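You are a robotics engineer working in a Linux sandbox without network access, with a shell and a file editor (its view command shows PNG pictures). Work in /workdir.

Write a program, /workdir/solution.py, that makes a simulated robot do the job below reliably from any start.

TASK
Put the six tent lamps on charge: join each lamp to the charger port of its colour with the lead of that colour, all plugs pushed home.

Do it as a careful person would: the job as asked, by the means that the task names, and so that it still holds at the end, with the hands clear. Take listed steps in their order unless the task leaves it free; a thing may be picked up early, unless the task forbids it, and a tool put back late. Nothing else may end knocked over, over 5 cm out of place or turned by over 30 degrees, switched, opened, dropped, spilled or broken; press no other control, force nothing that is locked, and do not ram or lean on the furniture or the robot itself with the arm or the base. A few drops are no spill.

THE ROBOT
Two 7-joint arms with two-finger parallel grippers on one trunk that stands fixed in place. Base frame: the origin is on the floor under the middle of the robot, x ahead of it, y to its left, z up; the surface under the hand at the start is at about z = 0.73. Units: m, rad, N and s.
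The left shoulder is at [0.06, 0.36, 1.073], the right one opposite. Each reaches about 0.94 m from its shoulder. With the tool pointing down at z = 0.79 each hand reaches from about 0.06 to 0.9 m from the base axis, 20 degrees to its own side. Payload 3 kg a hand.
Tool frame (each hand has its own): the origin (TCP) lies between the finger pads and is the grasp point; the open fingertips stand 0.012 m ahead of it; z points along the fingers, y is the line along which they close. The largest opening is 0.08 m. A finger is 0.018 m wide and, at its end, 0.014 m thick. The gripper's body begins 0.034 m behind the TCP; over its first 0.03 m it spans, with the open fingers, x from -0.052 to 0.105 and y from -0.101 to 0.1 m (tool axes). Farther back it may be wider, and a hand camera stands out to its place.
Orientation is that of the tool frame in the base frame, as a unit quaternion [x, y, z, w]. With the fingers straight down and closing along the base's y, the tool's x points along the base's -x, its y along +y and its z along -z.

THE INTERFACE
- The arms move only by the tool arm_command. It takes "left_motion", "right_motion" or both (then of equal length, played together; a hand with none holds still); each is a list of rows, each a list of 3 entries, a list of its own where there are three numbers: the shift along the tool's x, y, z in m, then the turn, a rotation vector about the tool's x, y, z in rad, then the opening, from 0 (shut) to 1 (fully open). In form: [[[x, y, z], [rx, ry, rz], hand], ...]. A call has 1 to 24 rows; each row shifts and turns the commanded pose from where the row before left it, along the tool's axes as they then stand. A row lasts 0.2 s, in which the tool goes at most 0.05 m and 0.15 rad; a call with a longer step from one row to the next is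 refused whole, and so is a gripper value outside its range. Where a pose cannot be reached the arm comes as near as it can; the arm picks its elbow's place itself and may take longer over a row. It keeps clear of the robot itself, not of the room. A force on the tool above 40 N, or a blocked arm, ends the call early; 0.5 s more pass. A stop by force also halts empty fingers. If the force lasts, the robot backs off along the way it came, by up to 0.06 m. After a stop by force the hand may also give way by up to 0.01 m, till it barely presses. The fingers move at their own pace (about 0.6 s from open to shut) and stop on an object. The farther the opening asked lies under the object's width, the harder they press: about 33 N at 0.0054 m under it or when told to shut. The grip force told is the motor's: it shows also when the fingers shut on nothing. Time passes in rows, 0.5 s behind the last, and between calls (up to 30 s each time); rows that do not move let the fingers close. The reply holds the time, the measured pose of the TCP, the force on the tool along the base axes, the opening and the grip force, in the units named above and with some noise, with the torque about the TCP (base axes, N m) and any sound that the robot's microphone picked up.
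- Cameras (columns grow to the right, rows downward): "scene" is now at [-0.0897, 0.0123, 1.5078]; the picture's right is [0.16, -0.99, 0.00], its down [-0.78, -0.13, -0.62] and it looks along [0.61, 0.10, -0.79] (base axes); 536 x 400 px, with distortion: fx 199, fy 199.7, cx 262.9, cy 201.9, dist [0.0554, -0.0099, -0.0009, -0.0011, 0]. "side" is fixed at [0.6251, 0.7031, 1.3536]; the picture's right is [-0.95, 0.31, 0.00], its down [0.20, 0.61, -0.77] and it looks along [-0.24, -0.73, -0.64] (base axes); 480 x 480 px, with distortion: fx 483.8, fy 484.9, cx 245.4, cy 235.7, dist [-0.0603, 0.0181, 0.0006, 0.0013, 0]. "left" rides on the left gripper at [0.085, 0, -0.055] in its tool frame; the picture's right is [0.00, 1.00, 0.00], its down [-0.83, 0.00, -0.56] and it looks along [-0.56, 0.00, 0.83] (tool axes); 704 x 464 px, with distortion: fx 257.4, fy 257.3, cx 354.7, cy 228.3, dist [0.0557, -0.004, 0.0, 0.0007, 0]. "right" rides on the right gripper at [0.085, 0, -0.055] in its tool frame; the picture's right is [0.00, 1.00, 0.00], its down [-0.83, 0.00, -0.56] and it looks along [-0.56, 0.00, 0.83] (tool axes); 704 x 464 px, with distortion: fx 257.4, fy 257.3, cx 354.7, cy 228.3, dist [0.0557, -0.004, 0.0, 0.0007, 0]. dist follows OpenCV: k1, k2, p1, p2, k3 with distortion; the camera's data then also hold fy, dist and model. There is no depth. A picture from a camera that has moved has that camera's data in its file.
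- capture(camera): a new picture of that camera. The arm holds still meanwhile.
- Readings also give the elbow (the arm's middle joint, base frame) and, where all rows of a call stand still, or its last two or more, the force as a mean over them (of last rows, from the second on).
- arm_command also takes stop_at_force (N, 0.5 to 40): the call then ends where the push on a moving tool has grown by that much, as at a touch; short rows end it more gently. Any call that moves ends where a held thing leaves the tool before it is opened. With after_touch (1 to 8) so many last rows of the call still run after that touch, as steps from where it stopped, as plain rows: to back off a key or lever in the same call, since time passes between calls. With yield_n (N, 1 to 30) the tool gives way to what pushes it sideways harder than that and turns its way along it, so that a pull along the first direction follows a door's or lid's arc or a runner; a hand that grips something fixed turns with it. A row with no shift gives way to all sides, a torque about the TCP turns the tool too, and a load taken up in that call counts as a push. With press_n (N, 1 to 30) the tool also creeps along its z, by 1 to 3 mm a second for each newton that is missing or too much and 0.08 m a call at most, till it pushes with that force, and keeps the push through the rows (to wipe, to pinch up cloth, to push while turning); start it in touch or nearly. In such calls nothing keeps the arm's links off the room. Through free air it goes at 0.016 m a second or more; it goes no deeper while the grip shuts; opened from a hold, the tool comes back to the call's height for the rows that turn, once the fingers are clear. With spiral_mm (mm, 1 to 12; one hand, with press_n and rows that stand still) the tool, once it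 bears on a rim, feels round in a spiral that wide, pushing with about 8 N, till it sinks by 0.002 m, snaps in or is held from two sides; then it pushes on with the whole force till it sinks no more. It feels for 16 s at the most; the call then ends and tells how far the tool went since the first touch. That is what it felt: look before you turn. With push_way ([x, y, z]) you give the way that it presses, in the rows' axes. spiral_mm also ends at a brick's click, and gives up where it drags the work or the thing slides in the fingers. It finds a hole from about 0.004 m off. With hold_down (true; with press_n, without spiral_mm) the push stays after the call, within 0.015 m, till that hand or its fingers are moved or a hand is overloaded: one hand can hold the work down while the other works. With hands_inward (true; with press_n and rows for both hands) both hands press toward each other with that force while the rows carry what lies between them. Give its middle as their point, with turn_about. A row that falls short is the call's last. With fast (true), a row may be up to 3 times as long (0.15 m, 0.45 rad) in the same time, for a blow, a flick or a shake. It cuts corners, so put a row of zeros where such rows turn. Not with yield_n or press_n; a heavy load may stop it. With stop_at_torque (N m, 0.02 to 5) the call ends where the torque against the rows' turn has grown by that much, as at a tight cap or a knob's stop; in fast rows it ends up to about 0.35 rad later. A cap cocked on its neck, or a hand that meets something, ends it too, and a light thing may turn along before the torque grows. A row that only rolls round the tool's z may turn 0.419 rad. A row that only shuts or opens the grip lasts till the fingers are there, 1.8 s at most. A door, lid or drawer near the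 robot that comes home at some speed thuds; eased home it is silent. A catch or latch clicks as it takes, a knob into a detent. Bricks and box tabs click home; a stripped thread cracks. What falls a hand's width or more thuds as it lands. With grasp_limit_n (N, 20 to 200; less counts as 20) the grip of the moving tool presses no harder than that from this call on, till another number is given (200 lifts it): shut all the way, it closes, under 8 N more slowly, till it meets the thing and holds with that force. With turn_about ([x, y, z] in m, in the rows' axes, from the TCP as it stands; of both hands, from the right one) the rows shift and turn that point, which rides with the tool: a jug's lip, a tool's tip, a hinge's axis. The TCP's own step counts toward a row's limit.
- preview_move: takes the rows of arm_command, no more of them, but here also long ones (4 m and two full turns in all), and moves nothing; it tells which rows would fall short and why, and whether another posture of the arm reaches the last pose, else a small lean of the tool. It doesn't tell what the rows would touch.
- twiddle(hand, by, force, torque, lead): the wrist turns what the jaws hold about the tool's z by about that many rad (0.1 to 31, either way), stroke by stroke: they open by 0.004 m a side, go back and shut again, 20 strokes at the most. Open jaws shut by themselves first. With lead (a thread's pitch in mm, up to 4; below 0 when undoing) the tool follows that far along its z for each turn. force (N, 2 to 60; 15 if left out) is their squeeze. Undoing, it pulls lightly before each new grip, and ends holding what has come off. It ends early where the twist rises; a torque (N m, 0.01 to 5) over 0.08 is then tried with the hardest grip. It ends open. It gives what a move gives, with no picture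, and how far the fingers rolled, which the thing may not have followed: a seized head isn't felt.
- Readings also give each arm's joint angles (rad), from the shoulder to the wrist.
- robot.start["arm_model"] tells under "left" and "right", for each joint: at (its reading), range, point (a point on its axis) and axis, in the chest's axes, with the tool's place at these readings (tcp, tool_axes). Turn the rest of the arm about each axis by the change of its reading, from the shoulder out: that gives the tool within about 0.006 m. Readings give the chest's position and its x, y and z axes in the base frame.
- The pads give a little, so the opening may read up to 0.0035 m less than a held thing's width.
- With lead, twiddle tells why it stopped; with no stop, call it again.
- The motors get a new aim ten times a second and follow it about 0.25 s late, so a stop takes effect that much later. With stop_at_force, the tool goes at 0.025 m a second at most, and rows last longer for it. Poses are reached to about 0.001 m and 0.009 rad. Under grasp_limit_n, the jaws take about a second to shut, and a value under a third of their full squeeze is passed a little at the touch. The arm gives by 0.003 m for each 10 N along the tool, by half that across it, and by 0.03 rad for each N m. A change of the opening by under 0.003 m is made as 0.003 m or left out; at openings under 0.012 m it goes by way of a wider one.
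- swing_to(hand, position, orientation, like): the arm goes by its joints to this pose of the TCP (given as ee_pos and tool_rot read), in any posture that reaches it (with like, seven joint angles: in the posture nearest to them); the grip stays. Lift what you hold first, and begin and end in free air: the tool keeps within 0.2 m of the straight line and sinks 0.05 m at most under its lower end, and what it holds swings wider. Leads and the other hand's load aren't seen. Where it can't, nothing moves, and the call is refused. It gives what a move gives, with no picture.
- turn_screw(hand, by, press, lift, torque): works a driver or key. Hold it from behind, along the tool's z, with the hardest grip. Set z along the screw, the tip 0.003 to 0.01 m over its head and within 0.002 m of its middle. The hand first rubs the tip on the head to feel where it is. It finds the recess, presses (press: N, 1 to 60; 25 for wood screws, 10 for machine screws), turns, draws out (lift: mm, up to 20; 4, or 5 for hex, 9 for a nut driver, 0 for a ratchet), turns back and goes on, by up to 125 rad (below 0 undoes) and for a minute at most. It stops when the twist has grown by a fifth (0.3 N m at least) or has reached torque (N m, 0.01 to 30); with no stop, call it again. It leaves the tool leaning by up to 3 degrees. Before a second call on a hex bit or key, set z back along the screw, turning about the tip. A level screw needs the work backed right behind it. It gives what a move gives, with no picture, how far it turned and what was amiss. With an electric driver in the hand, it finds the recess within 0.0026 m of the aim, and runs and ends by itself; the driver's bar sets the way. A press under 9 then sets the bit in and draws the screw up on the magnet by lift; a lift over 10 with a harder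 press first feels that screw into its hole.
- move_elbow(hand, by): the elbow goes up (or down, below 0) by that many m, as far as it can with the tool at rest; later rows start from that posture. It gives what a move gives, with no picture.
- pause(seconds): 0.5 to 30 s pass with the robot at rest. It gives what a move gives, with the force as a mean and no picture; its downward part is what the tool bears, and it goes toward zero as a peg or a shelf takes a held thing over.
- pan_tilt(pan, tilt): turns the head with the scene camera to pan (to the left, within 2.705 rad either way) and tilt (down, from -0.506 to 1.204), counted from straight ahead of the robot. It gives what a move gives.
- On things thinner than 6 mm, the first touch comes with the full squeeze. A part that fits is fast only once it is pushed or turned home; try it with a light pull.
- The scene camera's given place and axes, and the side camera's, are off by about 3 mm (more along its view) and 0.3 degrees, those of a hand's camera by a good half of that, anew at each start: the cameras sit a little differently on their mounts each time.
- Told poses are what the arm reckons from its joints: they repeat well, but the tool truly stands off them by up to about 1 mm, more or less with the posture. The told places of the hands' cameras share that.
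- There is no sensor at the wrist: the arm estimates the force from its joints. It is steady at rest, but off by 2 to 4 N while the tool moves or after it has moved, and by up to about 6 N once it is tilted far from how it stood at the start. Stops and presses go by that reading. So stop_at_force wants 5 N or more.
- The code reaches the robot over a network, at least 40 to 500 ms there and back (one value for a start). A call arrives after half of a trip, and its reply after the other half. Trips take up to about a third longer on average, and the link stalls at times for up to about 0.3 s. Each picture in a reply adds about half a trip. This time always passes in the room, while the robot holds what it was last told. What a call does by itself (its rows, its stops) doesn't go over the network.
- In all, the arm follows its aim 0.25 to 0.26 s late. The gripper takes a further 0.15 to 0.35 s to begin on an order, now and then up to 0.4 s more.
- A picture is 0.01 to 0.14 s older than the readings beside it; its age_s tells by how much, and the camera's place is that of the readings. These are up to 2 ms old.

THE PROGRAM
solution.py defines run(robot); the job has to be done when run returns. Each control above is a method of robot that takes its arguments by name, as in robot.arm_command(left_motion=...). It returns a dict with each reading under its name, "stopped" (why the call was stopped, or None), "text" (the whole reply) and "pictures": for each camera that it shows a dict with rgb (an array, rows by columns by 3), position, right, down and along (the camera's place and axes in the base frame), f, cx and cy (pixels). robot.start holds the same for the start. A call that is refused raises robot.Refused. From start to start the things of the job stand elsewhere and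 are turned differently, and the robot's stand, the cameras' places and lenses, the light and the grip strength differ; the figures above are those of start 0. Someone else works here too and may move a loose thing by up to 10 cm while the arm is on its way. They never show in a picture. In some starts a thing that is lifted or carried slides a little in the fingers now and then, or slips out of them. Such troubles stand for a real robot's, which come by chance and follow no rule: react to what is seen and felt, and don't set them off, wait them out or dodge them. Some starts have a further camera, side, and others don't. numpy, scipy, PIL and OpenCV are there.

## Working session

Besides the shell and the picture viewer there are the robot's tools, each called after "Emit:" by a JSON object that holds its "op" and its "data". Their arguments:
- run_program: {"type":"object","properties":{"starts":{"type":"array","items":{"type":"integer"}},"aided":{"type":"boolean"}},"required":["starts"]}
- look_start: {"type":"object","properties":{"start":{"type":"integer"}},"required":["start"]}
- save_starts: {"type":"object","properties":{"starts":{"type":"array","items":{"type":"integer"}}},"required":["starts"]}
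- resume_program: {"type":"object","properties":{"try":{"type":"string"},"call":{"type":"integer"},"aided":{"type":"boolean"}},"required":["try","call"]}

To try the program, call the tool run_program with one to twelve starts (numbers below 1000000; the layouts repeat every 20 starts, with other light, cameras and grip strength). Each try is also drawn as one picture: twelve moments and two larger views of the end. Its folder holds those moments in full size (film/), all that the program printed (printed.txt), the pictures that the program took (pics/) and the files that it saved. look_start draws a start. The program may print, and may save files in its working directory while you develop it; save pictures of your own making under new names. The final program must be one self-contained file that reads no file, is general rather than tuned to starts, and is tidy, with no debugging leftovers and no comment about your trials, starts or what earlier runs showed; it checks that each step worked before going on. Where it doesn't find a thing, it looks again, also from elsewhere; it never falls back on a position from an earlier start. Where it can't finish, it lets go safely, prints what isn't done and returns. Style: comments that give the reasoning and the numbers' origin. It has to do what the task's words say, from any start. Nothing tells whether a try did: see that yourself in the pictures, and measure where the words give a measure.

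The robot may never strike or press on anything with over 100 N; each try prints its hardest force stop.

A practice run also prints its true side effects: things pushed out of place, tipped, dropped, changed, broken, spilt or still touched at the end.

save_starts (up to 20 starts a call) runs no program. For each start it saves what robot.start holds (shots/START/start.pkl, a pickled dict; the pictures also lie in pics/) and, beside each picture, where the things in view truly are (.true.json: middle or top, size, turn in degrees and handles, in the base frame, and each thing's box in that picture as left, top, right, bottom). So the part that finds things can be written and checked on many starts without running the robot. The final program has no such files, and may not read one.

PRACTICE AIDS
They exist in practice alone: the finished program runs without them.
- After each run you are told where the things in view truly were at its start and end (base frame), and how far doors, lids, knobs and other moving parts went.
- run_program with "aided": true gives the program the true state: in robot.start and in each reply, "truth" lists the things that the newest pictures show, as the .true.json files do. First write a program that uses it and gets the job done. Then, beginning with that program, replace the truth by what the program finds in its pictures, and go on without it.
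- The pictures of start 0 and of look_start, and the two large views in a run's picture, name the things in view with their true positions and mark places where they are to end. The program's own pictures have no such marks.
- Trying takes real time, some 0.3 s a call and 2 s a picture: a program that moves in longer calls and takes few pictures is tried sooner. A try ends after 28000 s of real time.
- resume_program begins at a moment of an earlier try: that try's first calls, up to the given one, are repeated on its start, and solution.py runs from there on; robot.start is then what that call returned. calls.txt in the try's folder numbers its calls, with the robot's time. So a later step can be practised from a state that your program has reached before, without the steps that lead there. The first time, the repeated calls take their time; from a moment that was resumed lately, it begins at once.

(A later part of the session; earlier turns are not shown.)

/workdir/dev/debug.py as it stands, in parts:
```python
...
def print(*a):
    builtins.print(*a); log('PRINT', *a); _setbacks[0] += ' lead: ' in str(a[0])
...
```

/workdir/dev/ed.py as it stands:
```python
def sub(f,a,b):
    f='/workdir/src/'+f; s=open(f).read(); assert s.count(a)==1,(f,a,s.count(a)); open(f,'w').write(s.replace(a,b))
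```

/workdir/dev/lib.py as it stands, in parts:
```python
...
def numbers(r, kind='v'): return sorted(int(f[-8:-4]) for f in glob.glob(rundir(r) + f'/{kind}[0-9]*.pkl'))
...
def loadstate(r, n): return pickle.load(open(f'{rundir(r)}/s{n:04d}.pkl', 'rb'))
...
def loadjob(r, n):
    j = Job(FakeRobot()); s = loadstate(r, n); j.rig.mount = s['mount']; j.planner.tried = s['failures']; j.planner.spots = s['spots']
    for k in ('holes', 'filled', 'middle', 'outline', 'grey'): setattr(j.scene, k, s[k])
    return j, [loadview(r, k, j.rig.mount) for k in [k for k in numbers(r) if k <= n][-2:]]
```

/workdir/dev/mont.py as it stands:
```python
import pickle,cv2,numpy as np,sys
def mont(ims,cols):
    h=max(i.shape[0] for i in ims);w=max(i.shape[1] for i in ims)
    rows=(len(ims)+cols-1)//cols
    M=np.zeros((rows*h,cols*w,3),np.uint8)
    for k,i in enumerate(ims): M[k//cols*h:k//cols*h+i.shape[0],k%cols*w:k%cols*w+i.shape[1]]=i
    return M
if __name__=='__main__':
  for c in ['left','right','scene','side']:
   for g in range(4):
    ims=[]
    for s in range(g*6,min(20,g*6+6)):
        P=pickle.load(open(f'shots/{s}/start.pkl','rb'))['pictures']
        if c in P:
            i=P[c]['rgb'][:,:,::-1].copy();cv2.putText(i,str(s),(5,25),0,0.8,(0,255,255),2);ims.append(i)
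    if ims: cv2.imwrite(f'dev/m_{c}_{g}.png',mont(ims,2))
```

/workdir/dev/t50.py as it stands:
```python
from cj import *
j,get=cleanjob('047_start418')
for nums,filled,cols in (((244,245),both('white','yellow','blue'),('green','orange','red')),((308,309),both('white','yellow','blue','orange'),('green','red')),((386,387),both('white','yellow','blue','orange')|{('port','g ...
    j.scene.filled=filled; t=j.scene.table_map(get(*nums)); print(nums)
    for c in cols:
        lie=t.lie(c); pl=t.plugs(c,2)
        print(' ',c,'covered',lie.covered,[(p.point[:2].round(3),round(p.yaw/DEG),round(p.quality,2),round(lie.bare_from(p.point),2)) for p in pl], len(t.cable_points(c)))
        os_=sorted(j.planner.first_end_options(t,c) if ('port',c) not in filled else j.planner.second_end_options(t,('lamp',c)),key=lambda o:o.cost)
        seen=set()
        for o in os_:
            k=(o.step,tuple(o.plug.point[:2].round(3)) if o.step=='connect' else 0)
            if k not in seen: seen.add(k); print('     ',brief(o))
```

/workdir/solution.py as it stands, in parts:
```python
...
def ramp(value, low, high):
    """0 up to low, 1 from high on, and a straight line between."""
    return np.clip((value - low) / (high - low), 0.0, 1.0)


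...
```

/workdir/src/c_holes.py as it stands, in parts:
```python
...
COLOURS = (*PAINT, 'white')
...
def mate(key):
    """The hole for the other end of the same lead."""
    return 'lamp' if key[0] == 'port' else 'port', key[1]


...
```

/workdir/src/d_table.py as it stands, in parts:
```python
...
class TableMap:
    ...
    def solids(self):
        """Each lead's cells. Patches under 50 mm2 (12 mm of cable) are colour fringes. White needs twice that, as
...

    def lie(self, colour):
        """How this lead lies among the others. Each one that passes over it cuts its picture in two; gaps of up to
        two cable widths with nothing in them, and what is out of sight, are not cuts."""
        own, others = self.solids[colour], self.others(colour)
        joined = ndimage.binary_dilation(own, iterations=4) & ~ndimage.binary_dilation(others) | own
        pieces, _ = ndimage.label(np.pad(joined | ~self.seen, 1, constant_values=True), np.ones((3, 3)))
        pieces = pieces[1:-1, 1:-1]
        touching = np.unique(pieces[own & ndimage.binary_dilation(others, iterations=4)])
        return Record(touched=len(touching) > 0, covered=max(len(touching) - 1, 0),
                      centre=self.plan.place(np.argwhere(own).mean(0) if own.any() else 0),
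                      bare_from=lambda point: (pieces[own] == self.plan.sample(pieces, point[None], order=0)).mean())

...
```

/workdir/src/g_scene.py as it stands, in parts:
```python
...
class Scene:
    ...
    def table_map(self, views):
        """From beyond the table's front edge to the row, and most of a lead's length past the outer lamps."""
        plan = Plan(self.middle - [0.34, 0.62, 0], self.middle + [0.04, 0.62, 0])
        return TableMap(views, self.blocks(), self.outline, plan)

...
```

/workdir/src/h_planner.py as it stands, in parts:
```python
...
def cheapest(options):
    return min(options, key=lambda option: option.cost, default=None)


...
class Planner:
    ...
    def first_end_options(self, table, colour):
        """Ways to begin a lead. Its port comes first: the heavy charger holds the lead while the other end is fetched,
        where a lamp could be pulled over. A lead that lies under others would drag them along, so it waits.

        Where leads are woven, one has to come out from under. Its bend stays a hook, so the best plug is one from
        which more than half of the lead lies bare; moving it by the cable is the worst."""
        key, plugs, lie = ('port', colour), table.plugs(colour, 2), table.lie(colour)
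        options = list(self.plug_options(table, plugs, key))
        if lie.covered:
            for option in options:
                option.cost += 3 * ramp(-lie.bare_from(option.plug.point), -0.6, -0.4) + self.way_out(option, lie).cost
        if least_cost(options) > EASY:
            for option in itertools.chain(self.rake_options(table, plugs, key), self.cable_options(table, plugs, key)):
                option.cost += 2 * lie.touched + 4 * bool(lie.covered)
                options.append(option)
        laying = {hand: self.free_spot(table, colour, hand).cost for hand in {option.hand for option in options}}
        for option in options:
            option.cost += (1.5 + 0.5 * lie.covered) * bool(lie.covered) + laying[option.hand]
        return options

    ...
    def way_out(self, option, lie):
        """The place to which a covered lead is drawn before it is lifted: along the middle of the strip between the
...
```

View /workdir/dev/a.png

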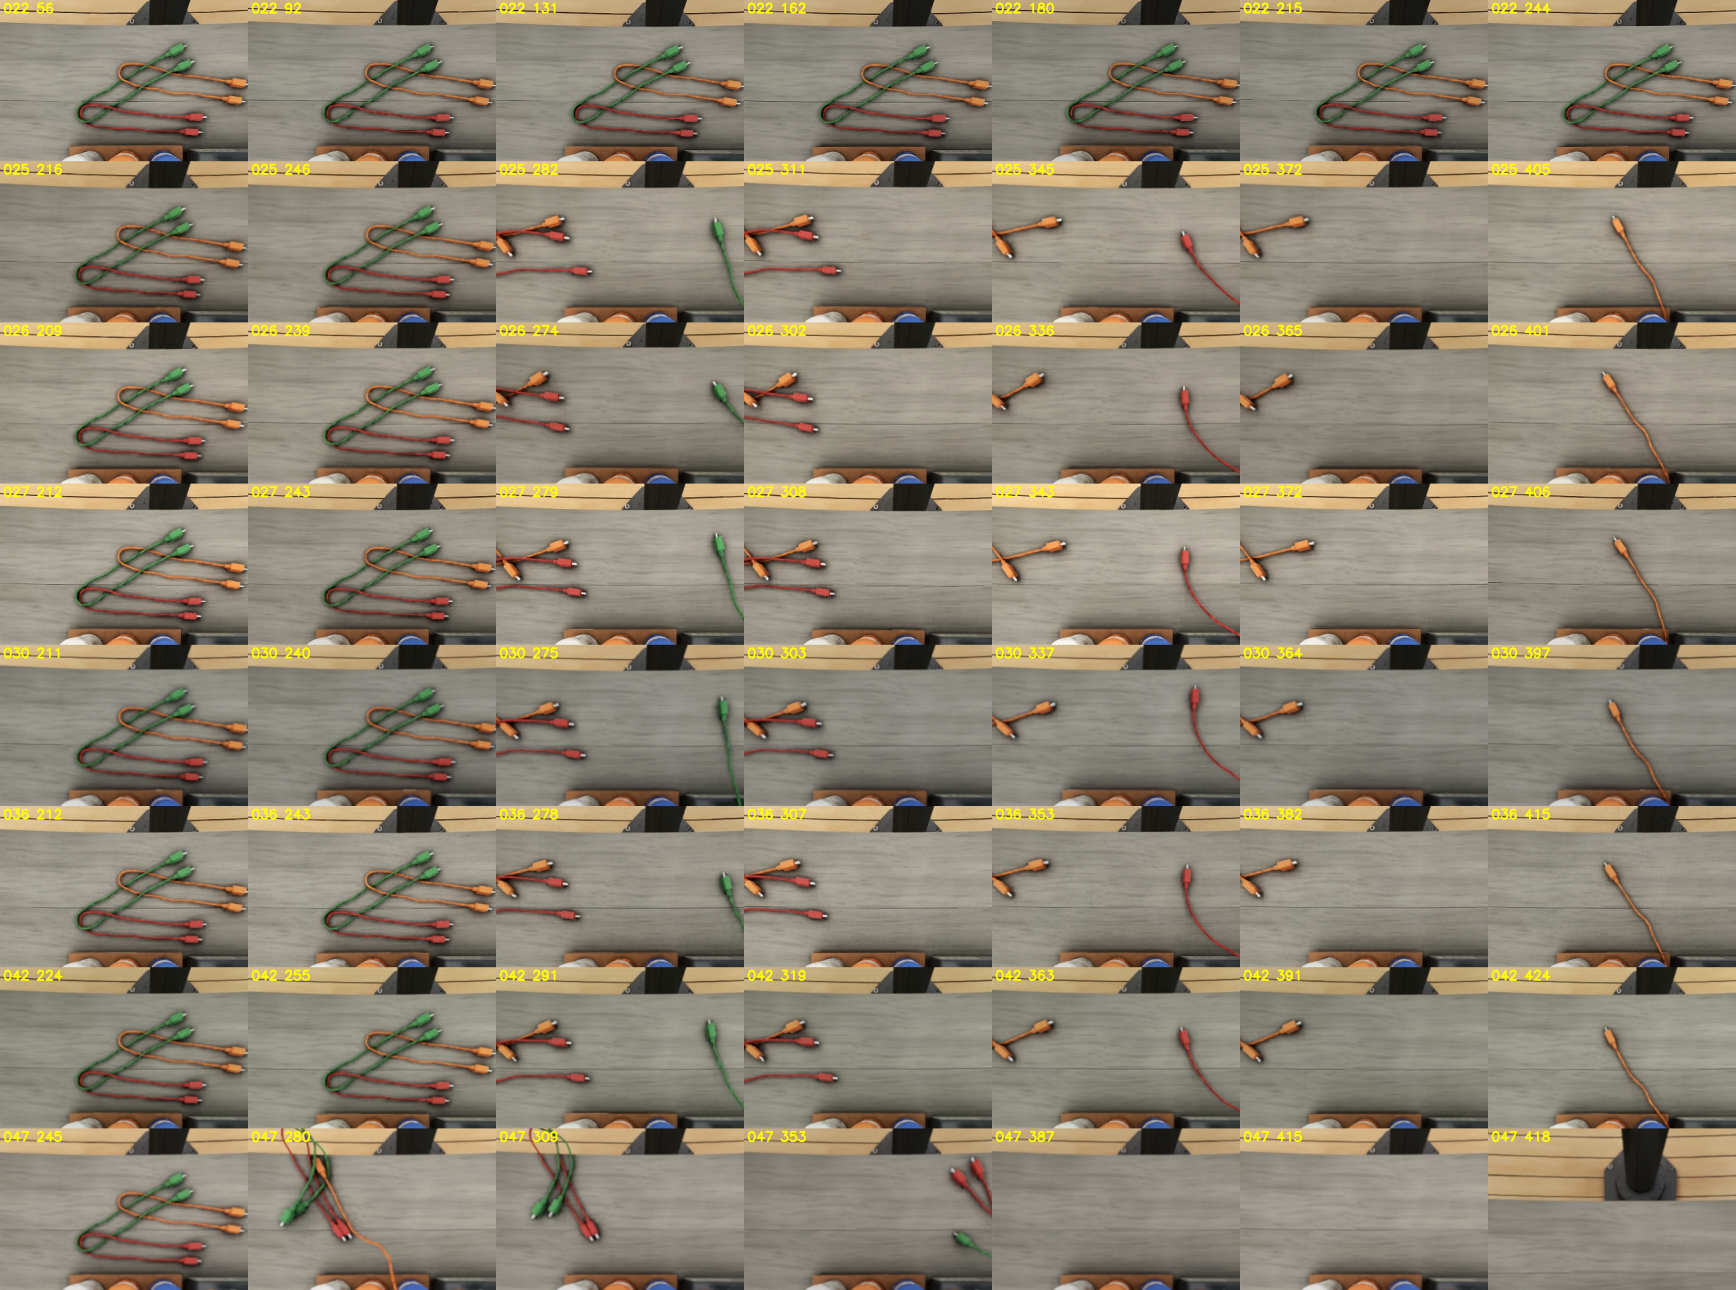

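```bash
cd /workdir/dev; cat > t57.py <<'EOF'
from lib import *
from multiprocessing import Pool
def work(r):
    out=[]
    for n in numbers(r,'s'):
        s=loadstate(r,n); f=s['filled']
        if any(mate(k) not in f for k in f) or len(f)>6: continue
        try: j,vs=loadjob(r,n)
        except Exception as e: continue
        t=j.scene.table_map(vs); cols=[c for c in COLOURS if ('port',c) not in f]
        nb={c:sum((ndimage.binary_dilation(t.solids[c],iterations=4)&t.solids[d]).any() for d in COLOURS if d!=c) for c in cols}
        cov={c:t.lie(c).covered for c in cols}
        if not any(cov[c] and nb[c]>1 for c in cols): continue
        best={c:cheapest(j.planner.first_end_options(t,c)) for c in cols}
        b=sorted((round(float(o.cost),1),c,o.step[:4],f'c{cov[c]}n{nb[c]}') for c,o in best.items() if o)
        near=[x for x in b if x[0]<b[0][0]+2.5]
        if any(x[3][1]!='0' and x[3][3]>'1' for x in near): out.append(f'{r} {n} '+' '.join(f'{x[1]}:{x[0]}{x[2]}/{x[3]}' for x in near))
    return out
runs=[os.path.basename(r) for r in sorted(glob.glob('/workdir/runs/02[678]_*')+glob.glob('/workdir/runs/036_*'))]
with Pool(2) as p:
    for o in p.imap(work,runs):
        for l in o: print(l,flush=True)
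EOF
time python3 t57.py
```

```text
multiprocessing.pool.RemoteTraceback: 
"""
Traceback (most recent call last):
  File "/workdir/dev/t57.py", line 14, in work
    best={c:cheapest(j.planner.first_end_options(t,c)) for c in cols}
                     ~~~~~~~~~~~~~~~~~~~~~~~~~~~^^^^^
  File "/workdir/src/h_planner.py", line 150, in first_end_options
    for option in itertools.chain(self.rake_options(table, plugs, key), self.cable_options(table, plugs, key)):
                  ~~~~~~~~~~~~~~~^^^^^^^^^^^^^^^^^^^^^^^^^^^^^^^^^^^^^^^^^^^^^^^^^^^^^^^^^^^^^^^^^^^^^^^^^^^^^
  File "/workdir/src/h_planner.py", line 109, in rake_options
    effort = self.strain(hand, pose) + self.history(hand, key, point) + 0.2 * abs(pose[3])
                                       ~~~~~~~~~~~~^^^^^^^^^^^^^^^^^^
  File "/workdir/src/h_planner.py", line 49, in history
    return sum(3 if hand == earlier.hand else 1.5 for earlier in self.tried
  File "/workdir/src/h_planner.py", line 50, in <genexpr>
    if earlier.key[1] == key[1] and np.linalg.norm((earlier.at - point)[:2]) < 0.015)
       ^^^^^^^^^^^
AttributeError: 'tuple' object has no attribute 'key'
"""

The above exception was the direct cause of the following exception:

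Traceback (most recent call last):
  File "/workdir/dev/t57.py", line 21, in <module>
    for o in p.imap(work,runs):
             ~~~~~~^^^^^^^^^^^
AttributeError: 'tuple' object has no attribute 'key'

real	0m48.305s
user	1m33.944s
sys	0m0.818s
```

```bash
cd /workdir/dev; sed -i 's/        t=j.scene.table_map(vs); cols/        j.planner.tried=[]; j.planner.spots={c:[] for c in COLOURS}\n        t=j.scene.table_map(vs); cols/' t57.py; time python3 t57.py
```

```text
026_start58 203 green:6.8conn/c2n2 orange:7.0conn/c3n1
026_start59 130 red:2.5rake/c0n0 white:3.7conn/c1n2
026_start59 202 white:3.6conn/c1n2
027_start65 12 orange:0.8conn/c0n0 green:2.3conn/c0n0 yellow:2.7conn/c1n2
027_start65 70 green:0.8conn/c0n0 red:2.7rake/c0n0 yellow:2.7conn/c1n2
027_start65 141 red:2.6rake/c0n0 yellow:2.7conn/c1n2
027_start65 154 red:0.4conn/c0n0 yellow:2.7conn/c1n2
027_start65 213 yellow:2.7conn/c1n2
027_start73 202 yellow:6.0conn/c2n2 white:6.4conn/c2n1
027_start78 205 green:6.7conn/c2n2 orange:7.0conn/c3n1
027_start79 132 red:2.5rake/c0n0 white:3.6conn/c1n2
027_start79 202 white:3.6conn/c1n2
028_start1 12 white:0.5conn/c0n0 yellow:2.2conn/c0n2 green:2.9conn/c1n3
028_start1 70 yellow:2.1conn/c0n2 green:2.6conn/c1n3 blue:2.8rake/c0n0
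028_start1 91 yellow:1.1conn/c0n2 green:2.6conn/c1n3
028_start1 104 yellow:1.1conn/c0n2 green:2.6conn/c1n3
036_start213 210 yellow:6.0conn/c2n2 white:6.3conn/c2n1
036_start218 208 green:6.8conn/c2n2 orange:7.0conn/c3n1
036_start219 136 red:2.5rake/c0n0 white:3.7conn/c1n2
036_start219 213 white:3.8conn/c1n2 yellow:6.2conn/c4n2
real	7m15.972s
user	13m54.998s
sys	0m8.437s
```

```bash
cd /workdir/dev; python3 - <<'EOF'
from ed import sub
sub('d_table.py','''    def lie(self, colour):
''','''    def touching(self, colours):
        """These leads, and all that come within a cable's width of them."""
        near = ndimage.binary_dilation(np.any([self.solids[name] for name in colours], axis=0), iterations=4)
        return {*colours, *(name for name in COLOURS if (near & self.solids[name]).any())}

    def lie(self, colour):
''')
sub('d_table.py','''        touching = np.unique(pieces[own & ndimage.binary_dilation(others, iterations=4)])
        return Record(touched=len(touching) > 0, covered=max(len(touching) - 1, 0),
''','''        met = np.unique(pieces[own & ndimage.binary_dilation(others, iterations=4)])
        return Record(touched=len(met) > 0, covered=max(len(met) - 1, 0),
''')
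sub('h_planner.py','''        which more than half of the lead lies bare; moving it by the cable is the worst."""''','''        which more than half of the lead lies bare; moving it by the cable is the worst. From the middle of a weave it
        leaves the others apart, while from its end it drags along leads that can knot with each other."""''')
sub('h_planner.py','''        if lie.covered:
            for option in options:
                option.cost += 3 * ramp(-lie.bare_from(option.plug.point), -0.6, -0.4) + self.way_out(option, lie).cost
''','''        if lie.covered:
            dragged = table.touching([colour])
            chained = len(table.touching(dragged) - dragged)
            for option in options:
                option.cost += (3 * ramp(-lie.bare_from(option.plug.point), -0.6, -0.4) + 1.5 * chained
                                + self.way_out(option, lie).cost)
''')
EOF
python3 t50.py | head -14; cd ..; cat src/[a-y]_*.py > solution.py; awk 'length>120' solution.py; python3 -m py_compile solution.py; rm -rf __pycache__; cp solution.py dev/solution_052.py
```

```text
(244, 245)
  green covered 2 [(array([ 0.43 , -0.025]), 114, np.float64(0.93), np.float64(0.42)), (array([ 0.401, -0.04 ]), 116, np.float64(0.93), np.float64(0.34))] 60
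      6.9 connect right ('port', 'green') at [ 0.401 -0.04 ]
      8.2 connect right ('port', 'green') at [0.413 0.014] slide
      12.9 move_lead left ('port', 'green') at [ 0.472 -0.172]
      18.6 rake left ('port', 'green') at [ 0.457 -0.083]
  orange covered 2 [(array([0.467, 0.082]), 80, np.float64(0.93), np.float64(0.34)), (array([0.501, 0.075]), 80, np.float64(0.93), np.float64(0.61))] 80
      8.1 connect right ('port', 'orange') at [0.467 0.082]
      12.8 move_lead left ('port', 'orange') at [ 0.466 -0.128]
      15.2 rake left ('port', 'orange') at [0.456 0.02 ]
  red covered 1 [(array([ 0.535, -0.   ]), 88, np.float64(0.93), np.float64(0.54)), (array([ 0.565, -0.009]), 84, np.float64(0.92), np.float64(0.46))] 81
      13.0 move_lead right ('port', 'red') at [ 0.508 -0.196]
      14.2 rake left ('port', 'red') at [ 0.531 -0.062]
(308, 309)
```

Emit:
{"op": "run_program", "data": {"starts": [518,516,513,512,515,519,501,503,504,505,508,509]}}

```text
start 518: the program ran to its end; ended at 700 s after 390 calls; force stops 0; side effects: none; picture: runs/052_start518/film.png
truly, at the start (base frame, m): red lead middle [0.539, -0.136, 0.733]; red plug middle [0.534, 0.0, 0.736], turned 138.0 degrees; red plug middle [0.565, -0.008, 0.736], turned -160.0 degrees; yellow lead middle [0.39, 0.35, 0.733]; yellow plug middle [0.408, 0.217, 0.736], turned 106.0 degrees; yellow plug middle [0.44, 0.226, 0.736], turned 152.0 degrees; green lead middle [0.479, -0.151, 0.734]; green plug middle [0.402, -0.041, 0.737], turned -64.0 degrees; green plug middle [0.432, -0.025, 0.736], turned -45.0 degrees; blue lead middle [0.526, 0.277, 0.733]; blue plug middle [0.532, 0.142, 0.736], turned 114.0 degrees; blue plug middle [0.565, 0.148, 0.736], turned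 80.0 degrees; orange lead middle [0.461, -0.052, 0.733]; orange plug middle [0.468, 0.082, 0.736], turned -18.0 degrees; orange plug middle [0.501, 0.076, 0.736], turned -5.0 degrees; white lead middle [0.471, 0.283, 0.733]
truly, at the end (base frame, m): red lead middle [0.682, 0.291, 0.854]; red plug middle [0.63, 0.412, 0.838], turned -180.0 degrees; red plug middle [0.63, 0.154, 0.814], turned -1.0 degrees; yellow lead middle [0.688, 0.204, 0.823]; yellow plug middle [0.63, 0.082, 0.814], turned -180.0 degrees; yellow plug middle [0.63, 0.34, 0.838], turned 1.0 degrees; green lead middle [0.692, 0.248, 0.815]; green plug middle [0.63, 0.19, 0.814], turned 0.0 degrees; green plug middle [0.63, 0.268, 0.838], turned -180.0 degrees; blue lead middle [0.683, 0.004, 0.853]; blue plug middle [0.63, 0.118, 0.814], turned 179.0 degrees; blue plug middle [0.63, -0.068, 0.838], turned 0.0 degrees; orange lead middle [0.697, -0.058, 0.821]; orange plug middle [0.63, 0.01, 0.814], turned -180.0 degrees; orange plug middle [0.63, -0.14, 0.838], turned -90.0 degrees; white lead middle [0.667, -0.1, 0.817]
All six lamps are on charge.

start 516: the program ran to its end; ended at 828 s after 426 calls; force stops 0; side effects: none; picture: runs/052_start516/film.png
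truly, at the start (base frame, m): red lead middle [0.605, -0.196, 0.733]; red plug middle [0.591, -0.065, 0.736], turned 119.0 degrees; red plug middle [0.625, -0.062, 0.736], turned 78.0 degrees; yellow lead middle [0.473, 0.09, 0.733]; yellow plug middle [0.429, -0.037, 0.736], turned 79.0 degrees; yellow plug middle [0.462, -0.044, 0.736], turned 126.0 degrees; green lead middle [0.485, -0.24, 0.733]; green plug middle [0.432, -0.116, 0.736], turned 96.0 degrees; green plug middle [0.465, -0.107, 0.736], turned 125.0 degrees; blue lead middle [0.592, 0.165, 0.733]; blue plug middle [0.586, 0.03, 0.736], turned 109.0 degrees; blue plug middle [0.62, 0.033, 0.736], turned 75.0 degrees; orange lead middle [0.539, -0.318, 0.734]; orange plug middle [0.514, -0.205, 0.736], turned -61.0 degrees; orange plug middle [0.543, -0.188, 0.736], turned 65.0 degrees; white lead middle [0.538, 0.135, 0.733]
truly, at the end (base frame, m): red lead middle [0.699, 0.152, 0.855]; red plug middle [0.688, -0.005, 0.814], turned 0.0 degrees; red plug middle [0.68, 0.261, 0.838], turned 180.0 degrees; yellow lead middle [0.733, 0.05, 0.852]; yellow plug middle [0.68, 0.19, 0.838], turned 1.0 degrees; yellow plug middle [0.688, -0.077, 0.814], turned -179.0 degrees; green lead middle [0.744, 0.089, 0.815]; green plug middle [0.689, 0.031, 0.814], turned 2.0 degrees; green plug middle [0.681, 0.117, 0.838], turned 180.0 degrees; blue lead middle [0.737, -0.151, 0.851]; blue plug middle [0.688, -0.041, 0.814], turned -180.0 degrees; blue plug middle [0.679, -0.217, 0.838], turned 1.0 degrees; orange lead middle [0.762, -0.216, 0.842]; orange plug middle [0.687, -0.149, 0.814], turned 0.0 degrees; orange plug middle [0.68, -0.29, 0.838], turned -90.0 degrees; white lead middle [0.734, -0.228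, 0.825]
All six lamps are on charge.

start 513: the program ran to its end; ended at 873 s after 458 calls; force stops 1, the hardest at 40 N; side effects: none; picture: runs/052_start513/film.png
truly, at the start (base frame, m): red lead middle [0.534, -0.111, 0.733]; red plug middle [0.528, 0.023, 0.736], turned 114.0 degrees; red plug middle [0.562, 0.02, 0.736], turned 51.0 degrees; yellow lead middle [0.475, 0.315, 0.735]; yellow plug middle [0.396, 0.207, 0.736], turned 144.0 degrees; yellow plug middle [0.426, 0.19, 0.737], turned -120.0 degrees; green lead middle [0.394, -0.035, 0.733]; green plug middle [0.391, 0.1, 0.736], turned 75.0 degrees; green plug middle [0.425, 0.096, 0.736], turned 103.0 degrees; blue lead middle [0.541, 0.29, 0.733]; blue plug middle [0.53, 0.157, 0.736], turned -47.0 degrees; blue plug middle [0.564, 0.157, 0.736], turned 90.0 degrees; orange lead middle [0.476, -0.099, 0.733]; orange plug middle [0.45, 0.033, 0.736], turned 101.0 degrees; orange plug middle [0.484, 0.035, 0.736], turned 139.0 degrees; white lead middle [0.479, 0.292, 0.734]
truly, at the end (base frame, m): red lead middle [0.666, 0.296, 0.849]; red plug middle [0.63, 0.154, 0.814], turned 0.0 degrees; red plug middle [0.63, 0.411, 0.838], turned -179.0 degrees; yellow lead middle [0.674, 0.22, 0.836]; yellow plug middle [0.63, 0.082, 0.814], turned -179.0 degrees; yellow plug middle [0.63, 0.339, 0.838], turned 0.0 degrees; green lead middle [0.691, 0.232, 0.815]; green plug middle [0.63, 0.19, 0.814], turned 0.0 degrees; green plug middle [0.63, 0.267, 0.838], turned -180.0 degrees; blue lead middle [0.693, 0.041, 0.827]; blue plug middle [0.63, 0.118, 0.814], turned -180.0 degrees; blue plug middle [0.63, -0.067, 0.838], turned 1.0 degrees; orange lead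 middle [0.693, -0.063, 0.809]; orange plug middle [0.63, 0.01, 0.814], turned 0.0 degrees; orange plug middle [0.63, -0.14, 0.838], turned 180.0 degrees; white lead middle [0.666, -0.112, 0.846]
green lead: something is under the fingers
white lead: the rake was held up
All six lamps are on charge.

start 512: the program ran to its end; ended at 1167 s after 628 calls; force stops 0; side effects: none; picture: runs/052_start512/film.png
truly, at the start (base frame, m): red lead middle [0.497, -0.262, 0.733]; red plug middle [0.473, -0.13, 0.736], turned 122.0 degrees; red plug middle [0.507, -0.128, 0.736], turned 59.0 degrees; yellow lead middle [0.32, 0.203, 0.732]; yellow plug middle [0.341, 0.071, 0.736], turned 174.0 degrees; yellow plug middle [0.373, 0.08, 0.736], turned -176.0 degrees; green lead middle [0.353, -0.258, 0.733]; green plug middle [0.353, -0.123, 0.736], turned 74.0 degrees; green plug middle [0.387, -0.128, 0.736], turned 22.0 degrees; blue lead middle [0.509, 0.195, 0.733]; blue plug middle [0.487, 0.063, 0.736], turned 102.0 degrees; blue plug middle [0.521, 0.062, 0.736], turned 68.0 degrees; orange lead middle [0.416, -0.178, 0.733]; orange plug middle [0.384, -0.048, 0.736], turned -172.0 degrees; orange plug middle [0.417, -0.058, 0.736], turned -7.0 degrees; white lead middle [0.433, 0.17, 0.733]
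truly, at the end (base frame, m): red lead middle [0.624, 0.194, 0.839]; red plug middle [0.581, 0.054, 0.814], turned 0.0 degrees; red plug middle [0.58, 0.311, 0.838], turned -180.0 degrees; yellow lead middle [0.611, 0.129, 0.822]; yellow plug middle [0.58, 0.24, 0.838], turned -1.0 degrees; yellow plug middle [0.58, -0.018, 0.814], turned -180.0 degrees; green lead middle [0.635, 0.151, 0.814]; green plug middle [0.58, 0.168, 0.838], turned -92.0 degrees; green plug middle [0.58, 0.09, 0.814], turned 0.0 degrees; blue lead middle [0.616, -0.107, 0.828]; blue plug middle [0.58, 0.018, 0.814], turned -179.0 degrees; blue plug middle [0.579, -0.168, 0.838], turned 0.0 degrees; orange lead middle [0.56, -0.217, 0.815]; orange plug middle [0.58, -0.239, 0.838], turned 178.0 degrees; orange plug middle [0.58, -0.09, 0.814], turned 0.0 degrees; white lead middle [0.61, -0.209, 0.823]
orange lead: something is under the fingers
orange lead: something is under the fingers
orange lead: something is under the fingers
orange lead: the plug is not between the fingers
orange lead: the plug is not between the fingers
orange lead: the hand was held up
orange lead: something is under the fingers
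orange lead: the lamp was not felt
white lead: something is under the fingers
All six lamps are on charge.

start 515: the program ran to its end; ended at 873 s after 484 calls; force stops 0; side effects: none; picture: runs/052_start515/film.png
truly, at the start (base frame, m): red lead middle [0.517, -0.168, 0.733]; red plug middle [0.485, -0.043, 0.736], turned 158.0 degrees; red plug middle [0.518, -0.032, 0.736], turned 84.0 degrees; yellow lead middle [0.331, 0.209, 0.733]; yellow plug middle [0.342, 0.076, 0.736], turned 119.0 degrees; yellow plug middle [0.375, 0.083, 0.736], turned 150.0 degrees; green lead middle [0.372, -0.305, 0.733]; green plug middle [0.363, -0.171, 0.736], turned 78.0 degrees; green plug middle [0.397, -0.173, 0.736], turned 106.0 degrees; blue lead middle [0.488, 0.181, 0.733]; blue plug middle [0.478, 0.047, 0.736], turned 108.0 degrees; blue plug middle [0.512, 0.049, 0.736], turned 74.0 degrees; orange lead middle [0.447, -0.153, 0.733]; orange plug middle [0.397, -0.028, 0.736], turned 112.0 degrees; orange plug middle [0.429, -0.02, 0.736], turned 150.0 degrees; white lead middle [0.417, 0.181, 0.733]
truly, at the end (base frame, m): red lead middle [0.55, 0.217, 0.833]; red plug middle [0.58, 0.054, 0.814], turned 0.0 degrees; red plug middle [0.58, 0.312, 0.838], turned -180.0 degrees; yellow lead middle [0.625, 0.125, 0.836]; yellow plug middle [0.58, -0.018, 0.814], turned -179.0 degrees; yellow plug middle [0.579, 0.24, 0.838], turned 2.0 degrees; green lead middle [0.642, 0.145, 0.81]; green plug middle [0.58, 0.168, 0.838], turned -180.0 degrees; green plug middle [0.58, 0.09, 0.814], turned 2.0 degrees; blue lead middle [0.618, -0.107, 0.837]; blue plug middle [0.58, 0.018, 0.814], turned 180.0 degrees; blue plug middle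 [0.58, -0.168, 0.838], turned 0.0 degrees; orange lead middle [0.646, -0.162, 0.809]; orange plug middle [0.58, -0.09, 0.814], turned 0.0 degrees; orange plug middle [0.581, -0.24, 0.838], turned 179.0 degrees; white lead middle [0.615, -0.201, 0.831]
orange lead: something is under the fingers
orange lead: something is under the fingers
orange lead: something is under the fingers
All six lamps are on charge.

start 519: the program ran to its end; ended at 1026 s after 450 calls; force stops 0; side effects: none; picture: runs/052_start519/film.png
truly, at the start (base frame, m): red lead middle [0.561, -0.09, 0.733]; red plug middle [0.543, 0.043, 0.736], turned -115.0 degrees; red plug middle [0.577, 0.044, 0.736], turned 91.0 degrees; yellow lead middle [0.454, 0.302, 0.733]; yellow plug middle [0.397, 0.187, 0.736], turned 163.0 degrees; yellow plug middle [0.427, 0.166, 0.736], turned 159.0 degrees; green lead middle [0.479, -0.178, 0.734]; green plug middle [0.396, -0.072, 0.736], turned -56.0 degrees; green plug middle [0.424, -0.057, 0.737], turned -61.0 degrees; blue lead middle [0.528, 0.29, 0.733]; blue plug middle [0.528, 0.156, 0.736], turned 6.0 degrees; blue plug middle [0.563, 0.16, 0.736], turned 42.0 degrees; orange lead middle [0.451, -0.083, 0.733]; orange plug middle [0.463, 0.049, 0.736], turned -114.0 degrees; orange plug middle [0.496, 0.044, 0.736], turned 77.0 degrees; white lead middle [0.487, 0.294, 0.736]
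truly, at the end (base frame, m): red lead middle [0.669, 0.297, 0.847]; red plug middle [0.63, 0.154, 0.814], turned 1.0 degrees; red plug middle [0.63, 0.412, 0.838], turned -180.0 degrees; yellow lead middle [0.664, 0.25, 0.835]; yellow plug middle [0.629, 0.34, 0.838], turned -143.0 degrees; yellow plug middle [0.63, 0.082, 0.814], turned -179.0 degrees; green lead middle [0.69, 0.231, 0.816]; green plug middle [0.63, 0.19, 0.814], turned 0.0 degrees; green plug middle [0.63, 0.268, 0.838], turned -180.0 degrees; blue lead middle [0.664, -0.006, 0.839]; blue plug middle [0.63, 0.118, 0.814], turned -179.0 degrees; blue plug middle [0.63, -0.067, 0.838], turned 1.0 degrees; orange lead middle [0.695, -0.063, 0.811]; orange plug middle [0.63, 0.01, 0.814], turned 0.0 degrees; orange plug middle [0.63, -0.14, 0.838], turned 180.0 degrees; white lead middle [0.686, -0.08, 0.828]
yellow lead: the port was not felt
All six lamps are on charge.

start 501: the program ran to its end; ended at 753 s after 401 calls; force stops 0; side effects: none; picture: runs/052_start501/film.png
truly, at the start (base frame, m): red lead middle [0.466, -0.209, 0.733]; red plug middle [0.482, -0.075, 0.736], turned 81.0 degrees; red plug middle [0.515, -0.084, 0.736], turned 45.0 degrees; yellow lead middle [0.298, 0.302, 0.728]; yellow plug middle [0.336, 0.173, 0.736], turned -124.0 degrees; yellow plug middle [0.367, 0.187, 0.736], turned -160.0 degrees; green lead middle [0.412, -0.082, 0.737]; green plug middle [0.343, 0.031, 0.736], turned 93.0 degrees; green plug middle [0.375, 0.043, 0.736], turned -70.0 degrees; blue lead middle [0.482, 0.283, 0.733]; blue plug middle [0.483, 0.148, 0.736], turned 112.0 degrees; blue plug middle [0.516, 0.153, 0.736], turned 78.0 degrees;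 orange lead middle [0.411, -0.159, 0.733]; orange plug middle [0.402, -0.025, 0.736], turned -70.0 degrees; orange plug middle [0.436, -0.027, 0.736], turned 86.0 degrees; white lead middle [0.429, 0.175, 0.733]
truly, at the end (base frame, m): red lead middle [0.624, 0.241, 0.853]; red plug middle [0.583, 0.106, 0.814], turned 0.0 degrees; red plug middle [0.579, 0.361, 0.838], turned -179.0 degrees; yellow lead middle [0.64, 0.159, 0.822]; yellow plug middle [0.579, 0.034, 0.814], turned -179.0 degrees; yellow plug middle [0.58, 0.29, 0.838], turned 1.0 degrees; green lead middle [0.642, 0.163, 0.837]; green plug middle [0.585, 0.142, 0.814], turned 0.0 degrees; green plug middle [0.58, 0.218, 0.838], turned -180.0 degrees; blue lead middle [0.633, -0.046, 0.85]; blue plug middle [0.581, 0.07, 0.814], turned -179.0 degrees; blue plug middle [0.58, -0.118, 0.838], turned 0.0 degrees; orange lead middle [0.636, -0.097, 0.823]; orange plug middle [0.576, -0.038, 0.814], turned 0.0 degrees; orange plug middle [0.58, -0.191, 0.838], turned -179.0 degrees; white lead middle [0.615, -0.148, 0.818]
All six lamps are on charge.

start 503: the program ran to its end; ended at 774 s after 413 calls; force stops 0; side effects: none; picture: runs/052_start503/film.png
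truly, at the start (base frame, m): red lead middle [0.554, -0.158, 0.733]; red plug middle [0.539, -0.028, 0.736], turned 124.0 degrees; red plug middle [0.572, -0.023, 0.736], turned 76.0 degrees; yellow lead middle [0.381, 0.208, 0.733]; yellow plug middle [0.38, 0.074, 0.736], turned 98.0 degrees; yellow plug middle [0.414, 0.078, 0.736], turned 144.0 degrees; green lead middle [0.388, -0.146, 0.733]; green plug middle [0.385, -0.012, 0.736], turned 75.0 degrees; green plug middle [0.419, -0.015, 0.736], turned 103.0 degrees; blue lead middle [0.518, 0.263, 0.733]; blue plug middle [0.531, 0.13, 0.736], turned -177.0 degrees; blue plug middle [0.564, 0.137, 0.736], turned 80.0 degrees; orange lead middle [0.455, -0.199, 0.733]; orange plug middle [0.458, -0.065, 0.736], turned 89.0 degrees; orange plug middle [0.492, -0.07, 0.736], turned 127.0 degrees; white lead middle [0.518, 0.186, 0.736]
truly, at the end (base frame, m): red lead middle [0.6, 0.267, 0.835]; red plug middle [0.628, 0.104, 0.814], turned 0.0 degrees; red plug middle [0.63, 0.362, 0.838], turned 180.0 degrees; yellow lead middle [0.699, 0.157, 0.84]; yellow plug middle [0.629, 0.032, 0.814], turned 180.0 degrees; yellow plug middle [0.63, 0.29, 0.838], turned 2.0 degrees; green lead middle [0.689, 0.19, 0.815]; green plug middle [0.627, 0.14, 0.814], turned 1.0 degrees; green plug middle [0.63, 0.218, 0.838], turned 179.0 degrees; blue lead middle [0.682, -0.046, 0.851]; blue plug middle [0.628, 0.068, 0.814], turned 180.0 degrees; blue plug middle [0.63, -0.117, 0.838], turned 3.0 degrees; orange lead middle [0.688, -0.115, 0.805]; orange plug middle [0.629, -0.04, 0.814], turned 0.0 degrees; orange plug middle [0.63, -0.189, 0.838], turned 180.0 degrees; white lead middle [0.642, -0.149, 0.832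]
All six lamps are on charge.

start 504: the program ran to its end; ended at 785 s after 427 calls; force stops 0; side effects: none; picture: runs/052_start504/film.png
truly, at the start (base frame, m): red lead middle [0.56, -0.073, 0.733]; red plug middle [0.539, 0.059, 0.736], turned 121.0 degrees; red plug middle [0.573, 0.06, 0.736], turned 58.0 degrees; yellow lead middle [0.423, 0.387, 0.735]; yellow plug middle [0.389, 0.263, 0.736], turned -15.0 degrees; yellow plug middle [0.423, 0.249, 0.736], turned -72.0 degrees; green lead middle [0.389, -0.057, 0.733]; green plug middle [0.384, 0.077, 0.736], turned 76.0 degrees; green plug middle [0.418, 0.074, 0.736], turned 104.0 degrees; blue lead middle [0.526, 0.288, 0.733]; blue plug middle [0.54, 0.155, 0.736], turned 105.0 degrees; blue plug middle [0.573, 0.163, 0.736], turned 96.0 degrees; orange lead middle [0.485, -0.093, 0.733]; orange plug middle [0.462, 0.039, 0.736], turned 100.0 degrees; orange plug middle [0.496, 0.041, 0.736], turned 138.0 degrees; white lead middle [0.45, 0.353, 0.733]
truly, at the end (base frame, m): red lead middle [0.678, 0.294, 0.838]; red plug middle [0.63, 0.154, 0.814], turned 0.0 degrees; red plug middle [0.63, 0.412, 0.838], turned 180.0 degrees; yellow lead middle [0.68, 0.228, 0.846]; yellow plug middle [0.63, 0.34, 0.838], turned 1.0 degrees; yellow plug middle [0.63, 0.082, 0.814], turned -179.0 degrees; green lead middle [0.689, 0.234, 0.814]; green plug middle [0.63, 0.19, 0.814], turned 1.0 degrees; green plug middle [0.63, 0.269, 0.838], turned 179.0 degrees; blue lead middle [0.636, -0.014, 0.862]; blue plug middle [0.629, 0.118, 0.814], turned 180.0 degrees; blue plug middle [0.63, -0.067, 0.838], turned -1.0 degrees; orange lead middle [0.684, -0.08, 0.813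]; orange plug middle [0.63, 0.01, 0.814], turned 0.0 degrees; orange plug middle [0.63, -0.14, 0.838], turned 180.0 degrees; white lead middle [0.67, -0.095, 0.84]
white lead: the plug is not where it was
All six lamps are on charge.

start 505: the program ran to its end; ended at 907 s after 444 calls; force stops 1, the hardest at 43 N; side effects: none; picture: runs/052_start505/film.png
truly, at the start (base frame, m): red lead middle [0.543, -0.24, 0.733]; red plug middle [0.528, -0.107, 0.736], turned 118.0 degrees; red plug middle [0.562, -0.107, 0.736], turned 55.0 degrees; yellow lead middle [0.45, 0.16, 0.735]; yellow plug middle [0.394, 0.066, 0.736], turned -167.0 degrees; yellow plug middle [0.415, 0.015, 0.736], turned -48.0 degrees; green lead middle [0.367, -0.269, 0.732]; green plug middle [0.38, -0.135, 0.736], turned 4.0 degrees; green plug middle [0.413, -0.142, 0.736], turned -13.0 degrees; blue lead middle [0.536, 0.147, 0.733]; blue plug middle [0.528, 0.014, 0.736], turned -69.0 degrees; blue plug middle [0.562, 0.014, 0.736], turned 92.0 degrees; orange lead middle [0.467, -0.204, 0.733]; orange plug middle [0.433, -0.074, 0.736], turned 104.0 degrees; orange plug middle [0.467, -0.07, 0.736], turned 142.0 degrees; white lead middle [0.474, 0.143, 0.734]
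truly, at the end (base frame, m): red lead middle [0.676, 0.144, 0.839]; red plug middle [0.628, 0.009, 0.814], turned 1.0 degrees; red plug middle [0.63, 0.261, 0.838], turned -180.0 degrees; yellow lead middle [0.69, 0.052, 0.831]; yellow plug middle [0.626, -0.064, 0.814], turned 180.0 degrees; yellow plug middle [0.63, 0.19, 0.838], turned 0.0 degrees; green lead middle [0.689, 0.095, 0.81]; green plug middle [0.63, 0.118, 0.838], turned 179.0 degrees; green plug middle [0.629, 0.044, 0.814], turned 0.0 degrees; blue lead middle [0.674, -0.151, 0.835]; blue plug middle [0.627, -0.028, 0.814], turned -179.0 degrees; blue plug middle [0.631, -0.217, 0.838], turned 0.0 degrees; orange lead middle [0.695, -0.208, 0.814]; orange plug middle [0.624, -0.136, 0.814], turned 0.0 degrees; orange plug middle [0.63, -0.29, 0.838], turned 178.0 degrees; white lead middle [0.671, -0.243, 0.826]
white lead: something is under the fingers
white lead: something is under the fingers
All six lamps are on charge.

start 508: the program ran to its end; ended at 1183 s after 534 calls; force stops 0; side effects: none; picture: runs/052_start508/film.png
truly, at the start (base frame, m): red lead middle [0.703, -0.188, 0.733]; red plug middle [0.686, -0.058, 0.736], turned 122.0 degrees; red plug middle [0.72, -0.053, 0.736], turned 76.0 degrees; yellow lead middle [0.529, 0.186, 0.733]; yellow plug middle [0.529, 0.052, 0.736], turned 98.0 degrees; yellow plug middle [0.563, 0.056, 0.736], turned 145.0 degrees; green lead middle [0.595, -0.26, 0.733]; green plug middle [0.558, -0.131, 0.736], turned 91.0 degrees; green plug middle [0.592, -0.126, 0.736], turned 113.0 degrees; blue lead middle [0.678, 0.18, 0.733]; blue plug middle [0.686, 0.046, 0.736], turned 115.0 degrees; blue plug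 middle [0.719, 0.052, 0.736], turned 81.0 degrees; orange lead middle [0.612, -0.177, 0.733]; orange plug middle [0.593, -0.048, 0.736], turned 30.0 degrees; orange plug middle [0.627, -0.046, 0.736], turned 86.0 degrees; white lead middle [0.581, 0.239, 0.733]
truly, at the end (base frame, m): red lead middle [0.828, 0.194, 0.837]; red plug middle [0.78, 0.054, 0.814], turned 0.0 degrees; red plug middle [0.781, 0.312, 0.838], turned 180.0 degrees; yellow lead middle [0.841, 0.107, 0.827]; yellow plug middle [0.78, -0.018, 0.814], turned -180.0 degrees; yellow plug middle [0.779, 0.241, 0.838], turned 0.0 degrees; green lead middle [0.84, 0.15, 0.811]; green plug middle [0.78, 0.168, 0.838], turned 179.0 degrees; green plug middle [0.78, 0.09, 0.814], turned 0.0 degrees; blue lead middle [0.825, -0.065, 0.854]; blue plug middle [0.781, 0.018, 0.814], turned 179.0 degrees; blue plug middle [0.78, -0.168, 0.838], turned 0.0 degrees; orange lead middle [0.853, -0.177, 0.822]; orange plug middle [0.78, -0.09, 0.814], turned 0.0 degrees; orange plug middle [0.78, -0.24, 0.838], turned 180.0 degrees; white lead middle [0.847, -0.171, 0.837]
All six lamps are on charge.

start 509: the program ran to its end; ended at 963 s after 489 calls; force stops 0; side effects: none; picture: runs/052_start509/film.png
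truly, at the start (base frame, m): red lead middle [0.582, -0.136, 0.733]; red plug middle [0.597, -0.006, 0.736], turned -108.0 degrees; red plug middle [0.623, -0.007, 0.736], turned 81.0 degrees; yellow lead middle [0.477, 0.259, 0.733]; yellow plug middle [0.449, 0.127, 0.736], turned 134.0 degrees; yellow plug middle [0.483, 0.126, 0.736], turned -178.0 degrees; green lead middle [0.415, -0.231, 0.732]; green plug middle [0.439, -0.098, 0.736], turned -22.0 degrees; green plug middle [0.471, -0.109, 0.736], turned -21.0 degrees; blue lead middle [0.599, 0.22, 0.733]; blue plug middle [0.59, 0.086, 0.736], turned 108.0 degrees; blue plug middle [0.624, 0.088, 0.736], turned 74.0 degrees; orange lead middle [0.552, -0.176, 0.733]; orange plug middle [0.518, -0.039, 0.736], turned 74.0 degrees; orange plug middle [0.547, -0.052, 0.736], turned 18.0 degrees; white lead middle [0.488, 0.183, 0.733]
truly, at the end (base frame, m): red lead middle [0.729, 0.248, 0.845]; red plug middle [0.685, 0.113, 0.814], turned 0.0 degrees; red plug middle [0.681, 0.362, 0.838], turned 180.0 degrees; yellow lead middle [0.747, 0.166, 0.826]; yellow plug middle [0.683, 0.041, 0.814], turned -179.0 degrees; yellow plug middle [0.681, 0.29, 0.838], turned 0.0 degrees; green lead middle [0.741, 0.204, 0.816]; green plug middle [0.686, 0.149, 0.814], turned 0.0 degrees; green plug middle [0.68, 0.218, 0.838], turned 179.0 degrees; blue lead middle [0.716, -0.05, 0.842]; blue plug middle [0.684, 0.077, 0.814], turned -180.0 degrees; blue plug middle [0.679, -0.118, 0.838], turned 0.0 degrees; orange lead middle [0.738, -0.111, 0.809]; orange plug middle [0.682, -0.031, 0.814], turned 0.0 degrees; orange plug middle [0.679, -0.19, 0.838], turned -89.0 degrees; white lead middle [0.744, -0.129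, 0.826]
yellow lead: the plug is not where it was
yellow lead: the plug is not where it was
white lead: the plug did not go home
All six lamps are on charge.
```

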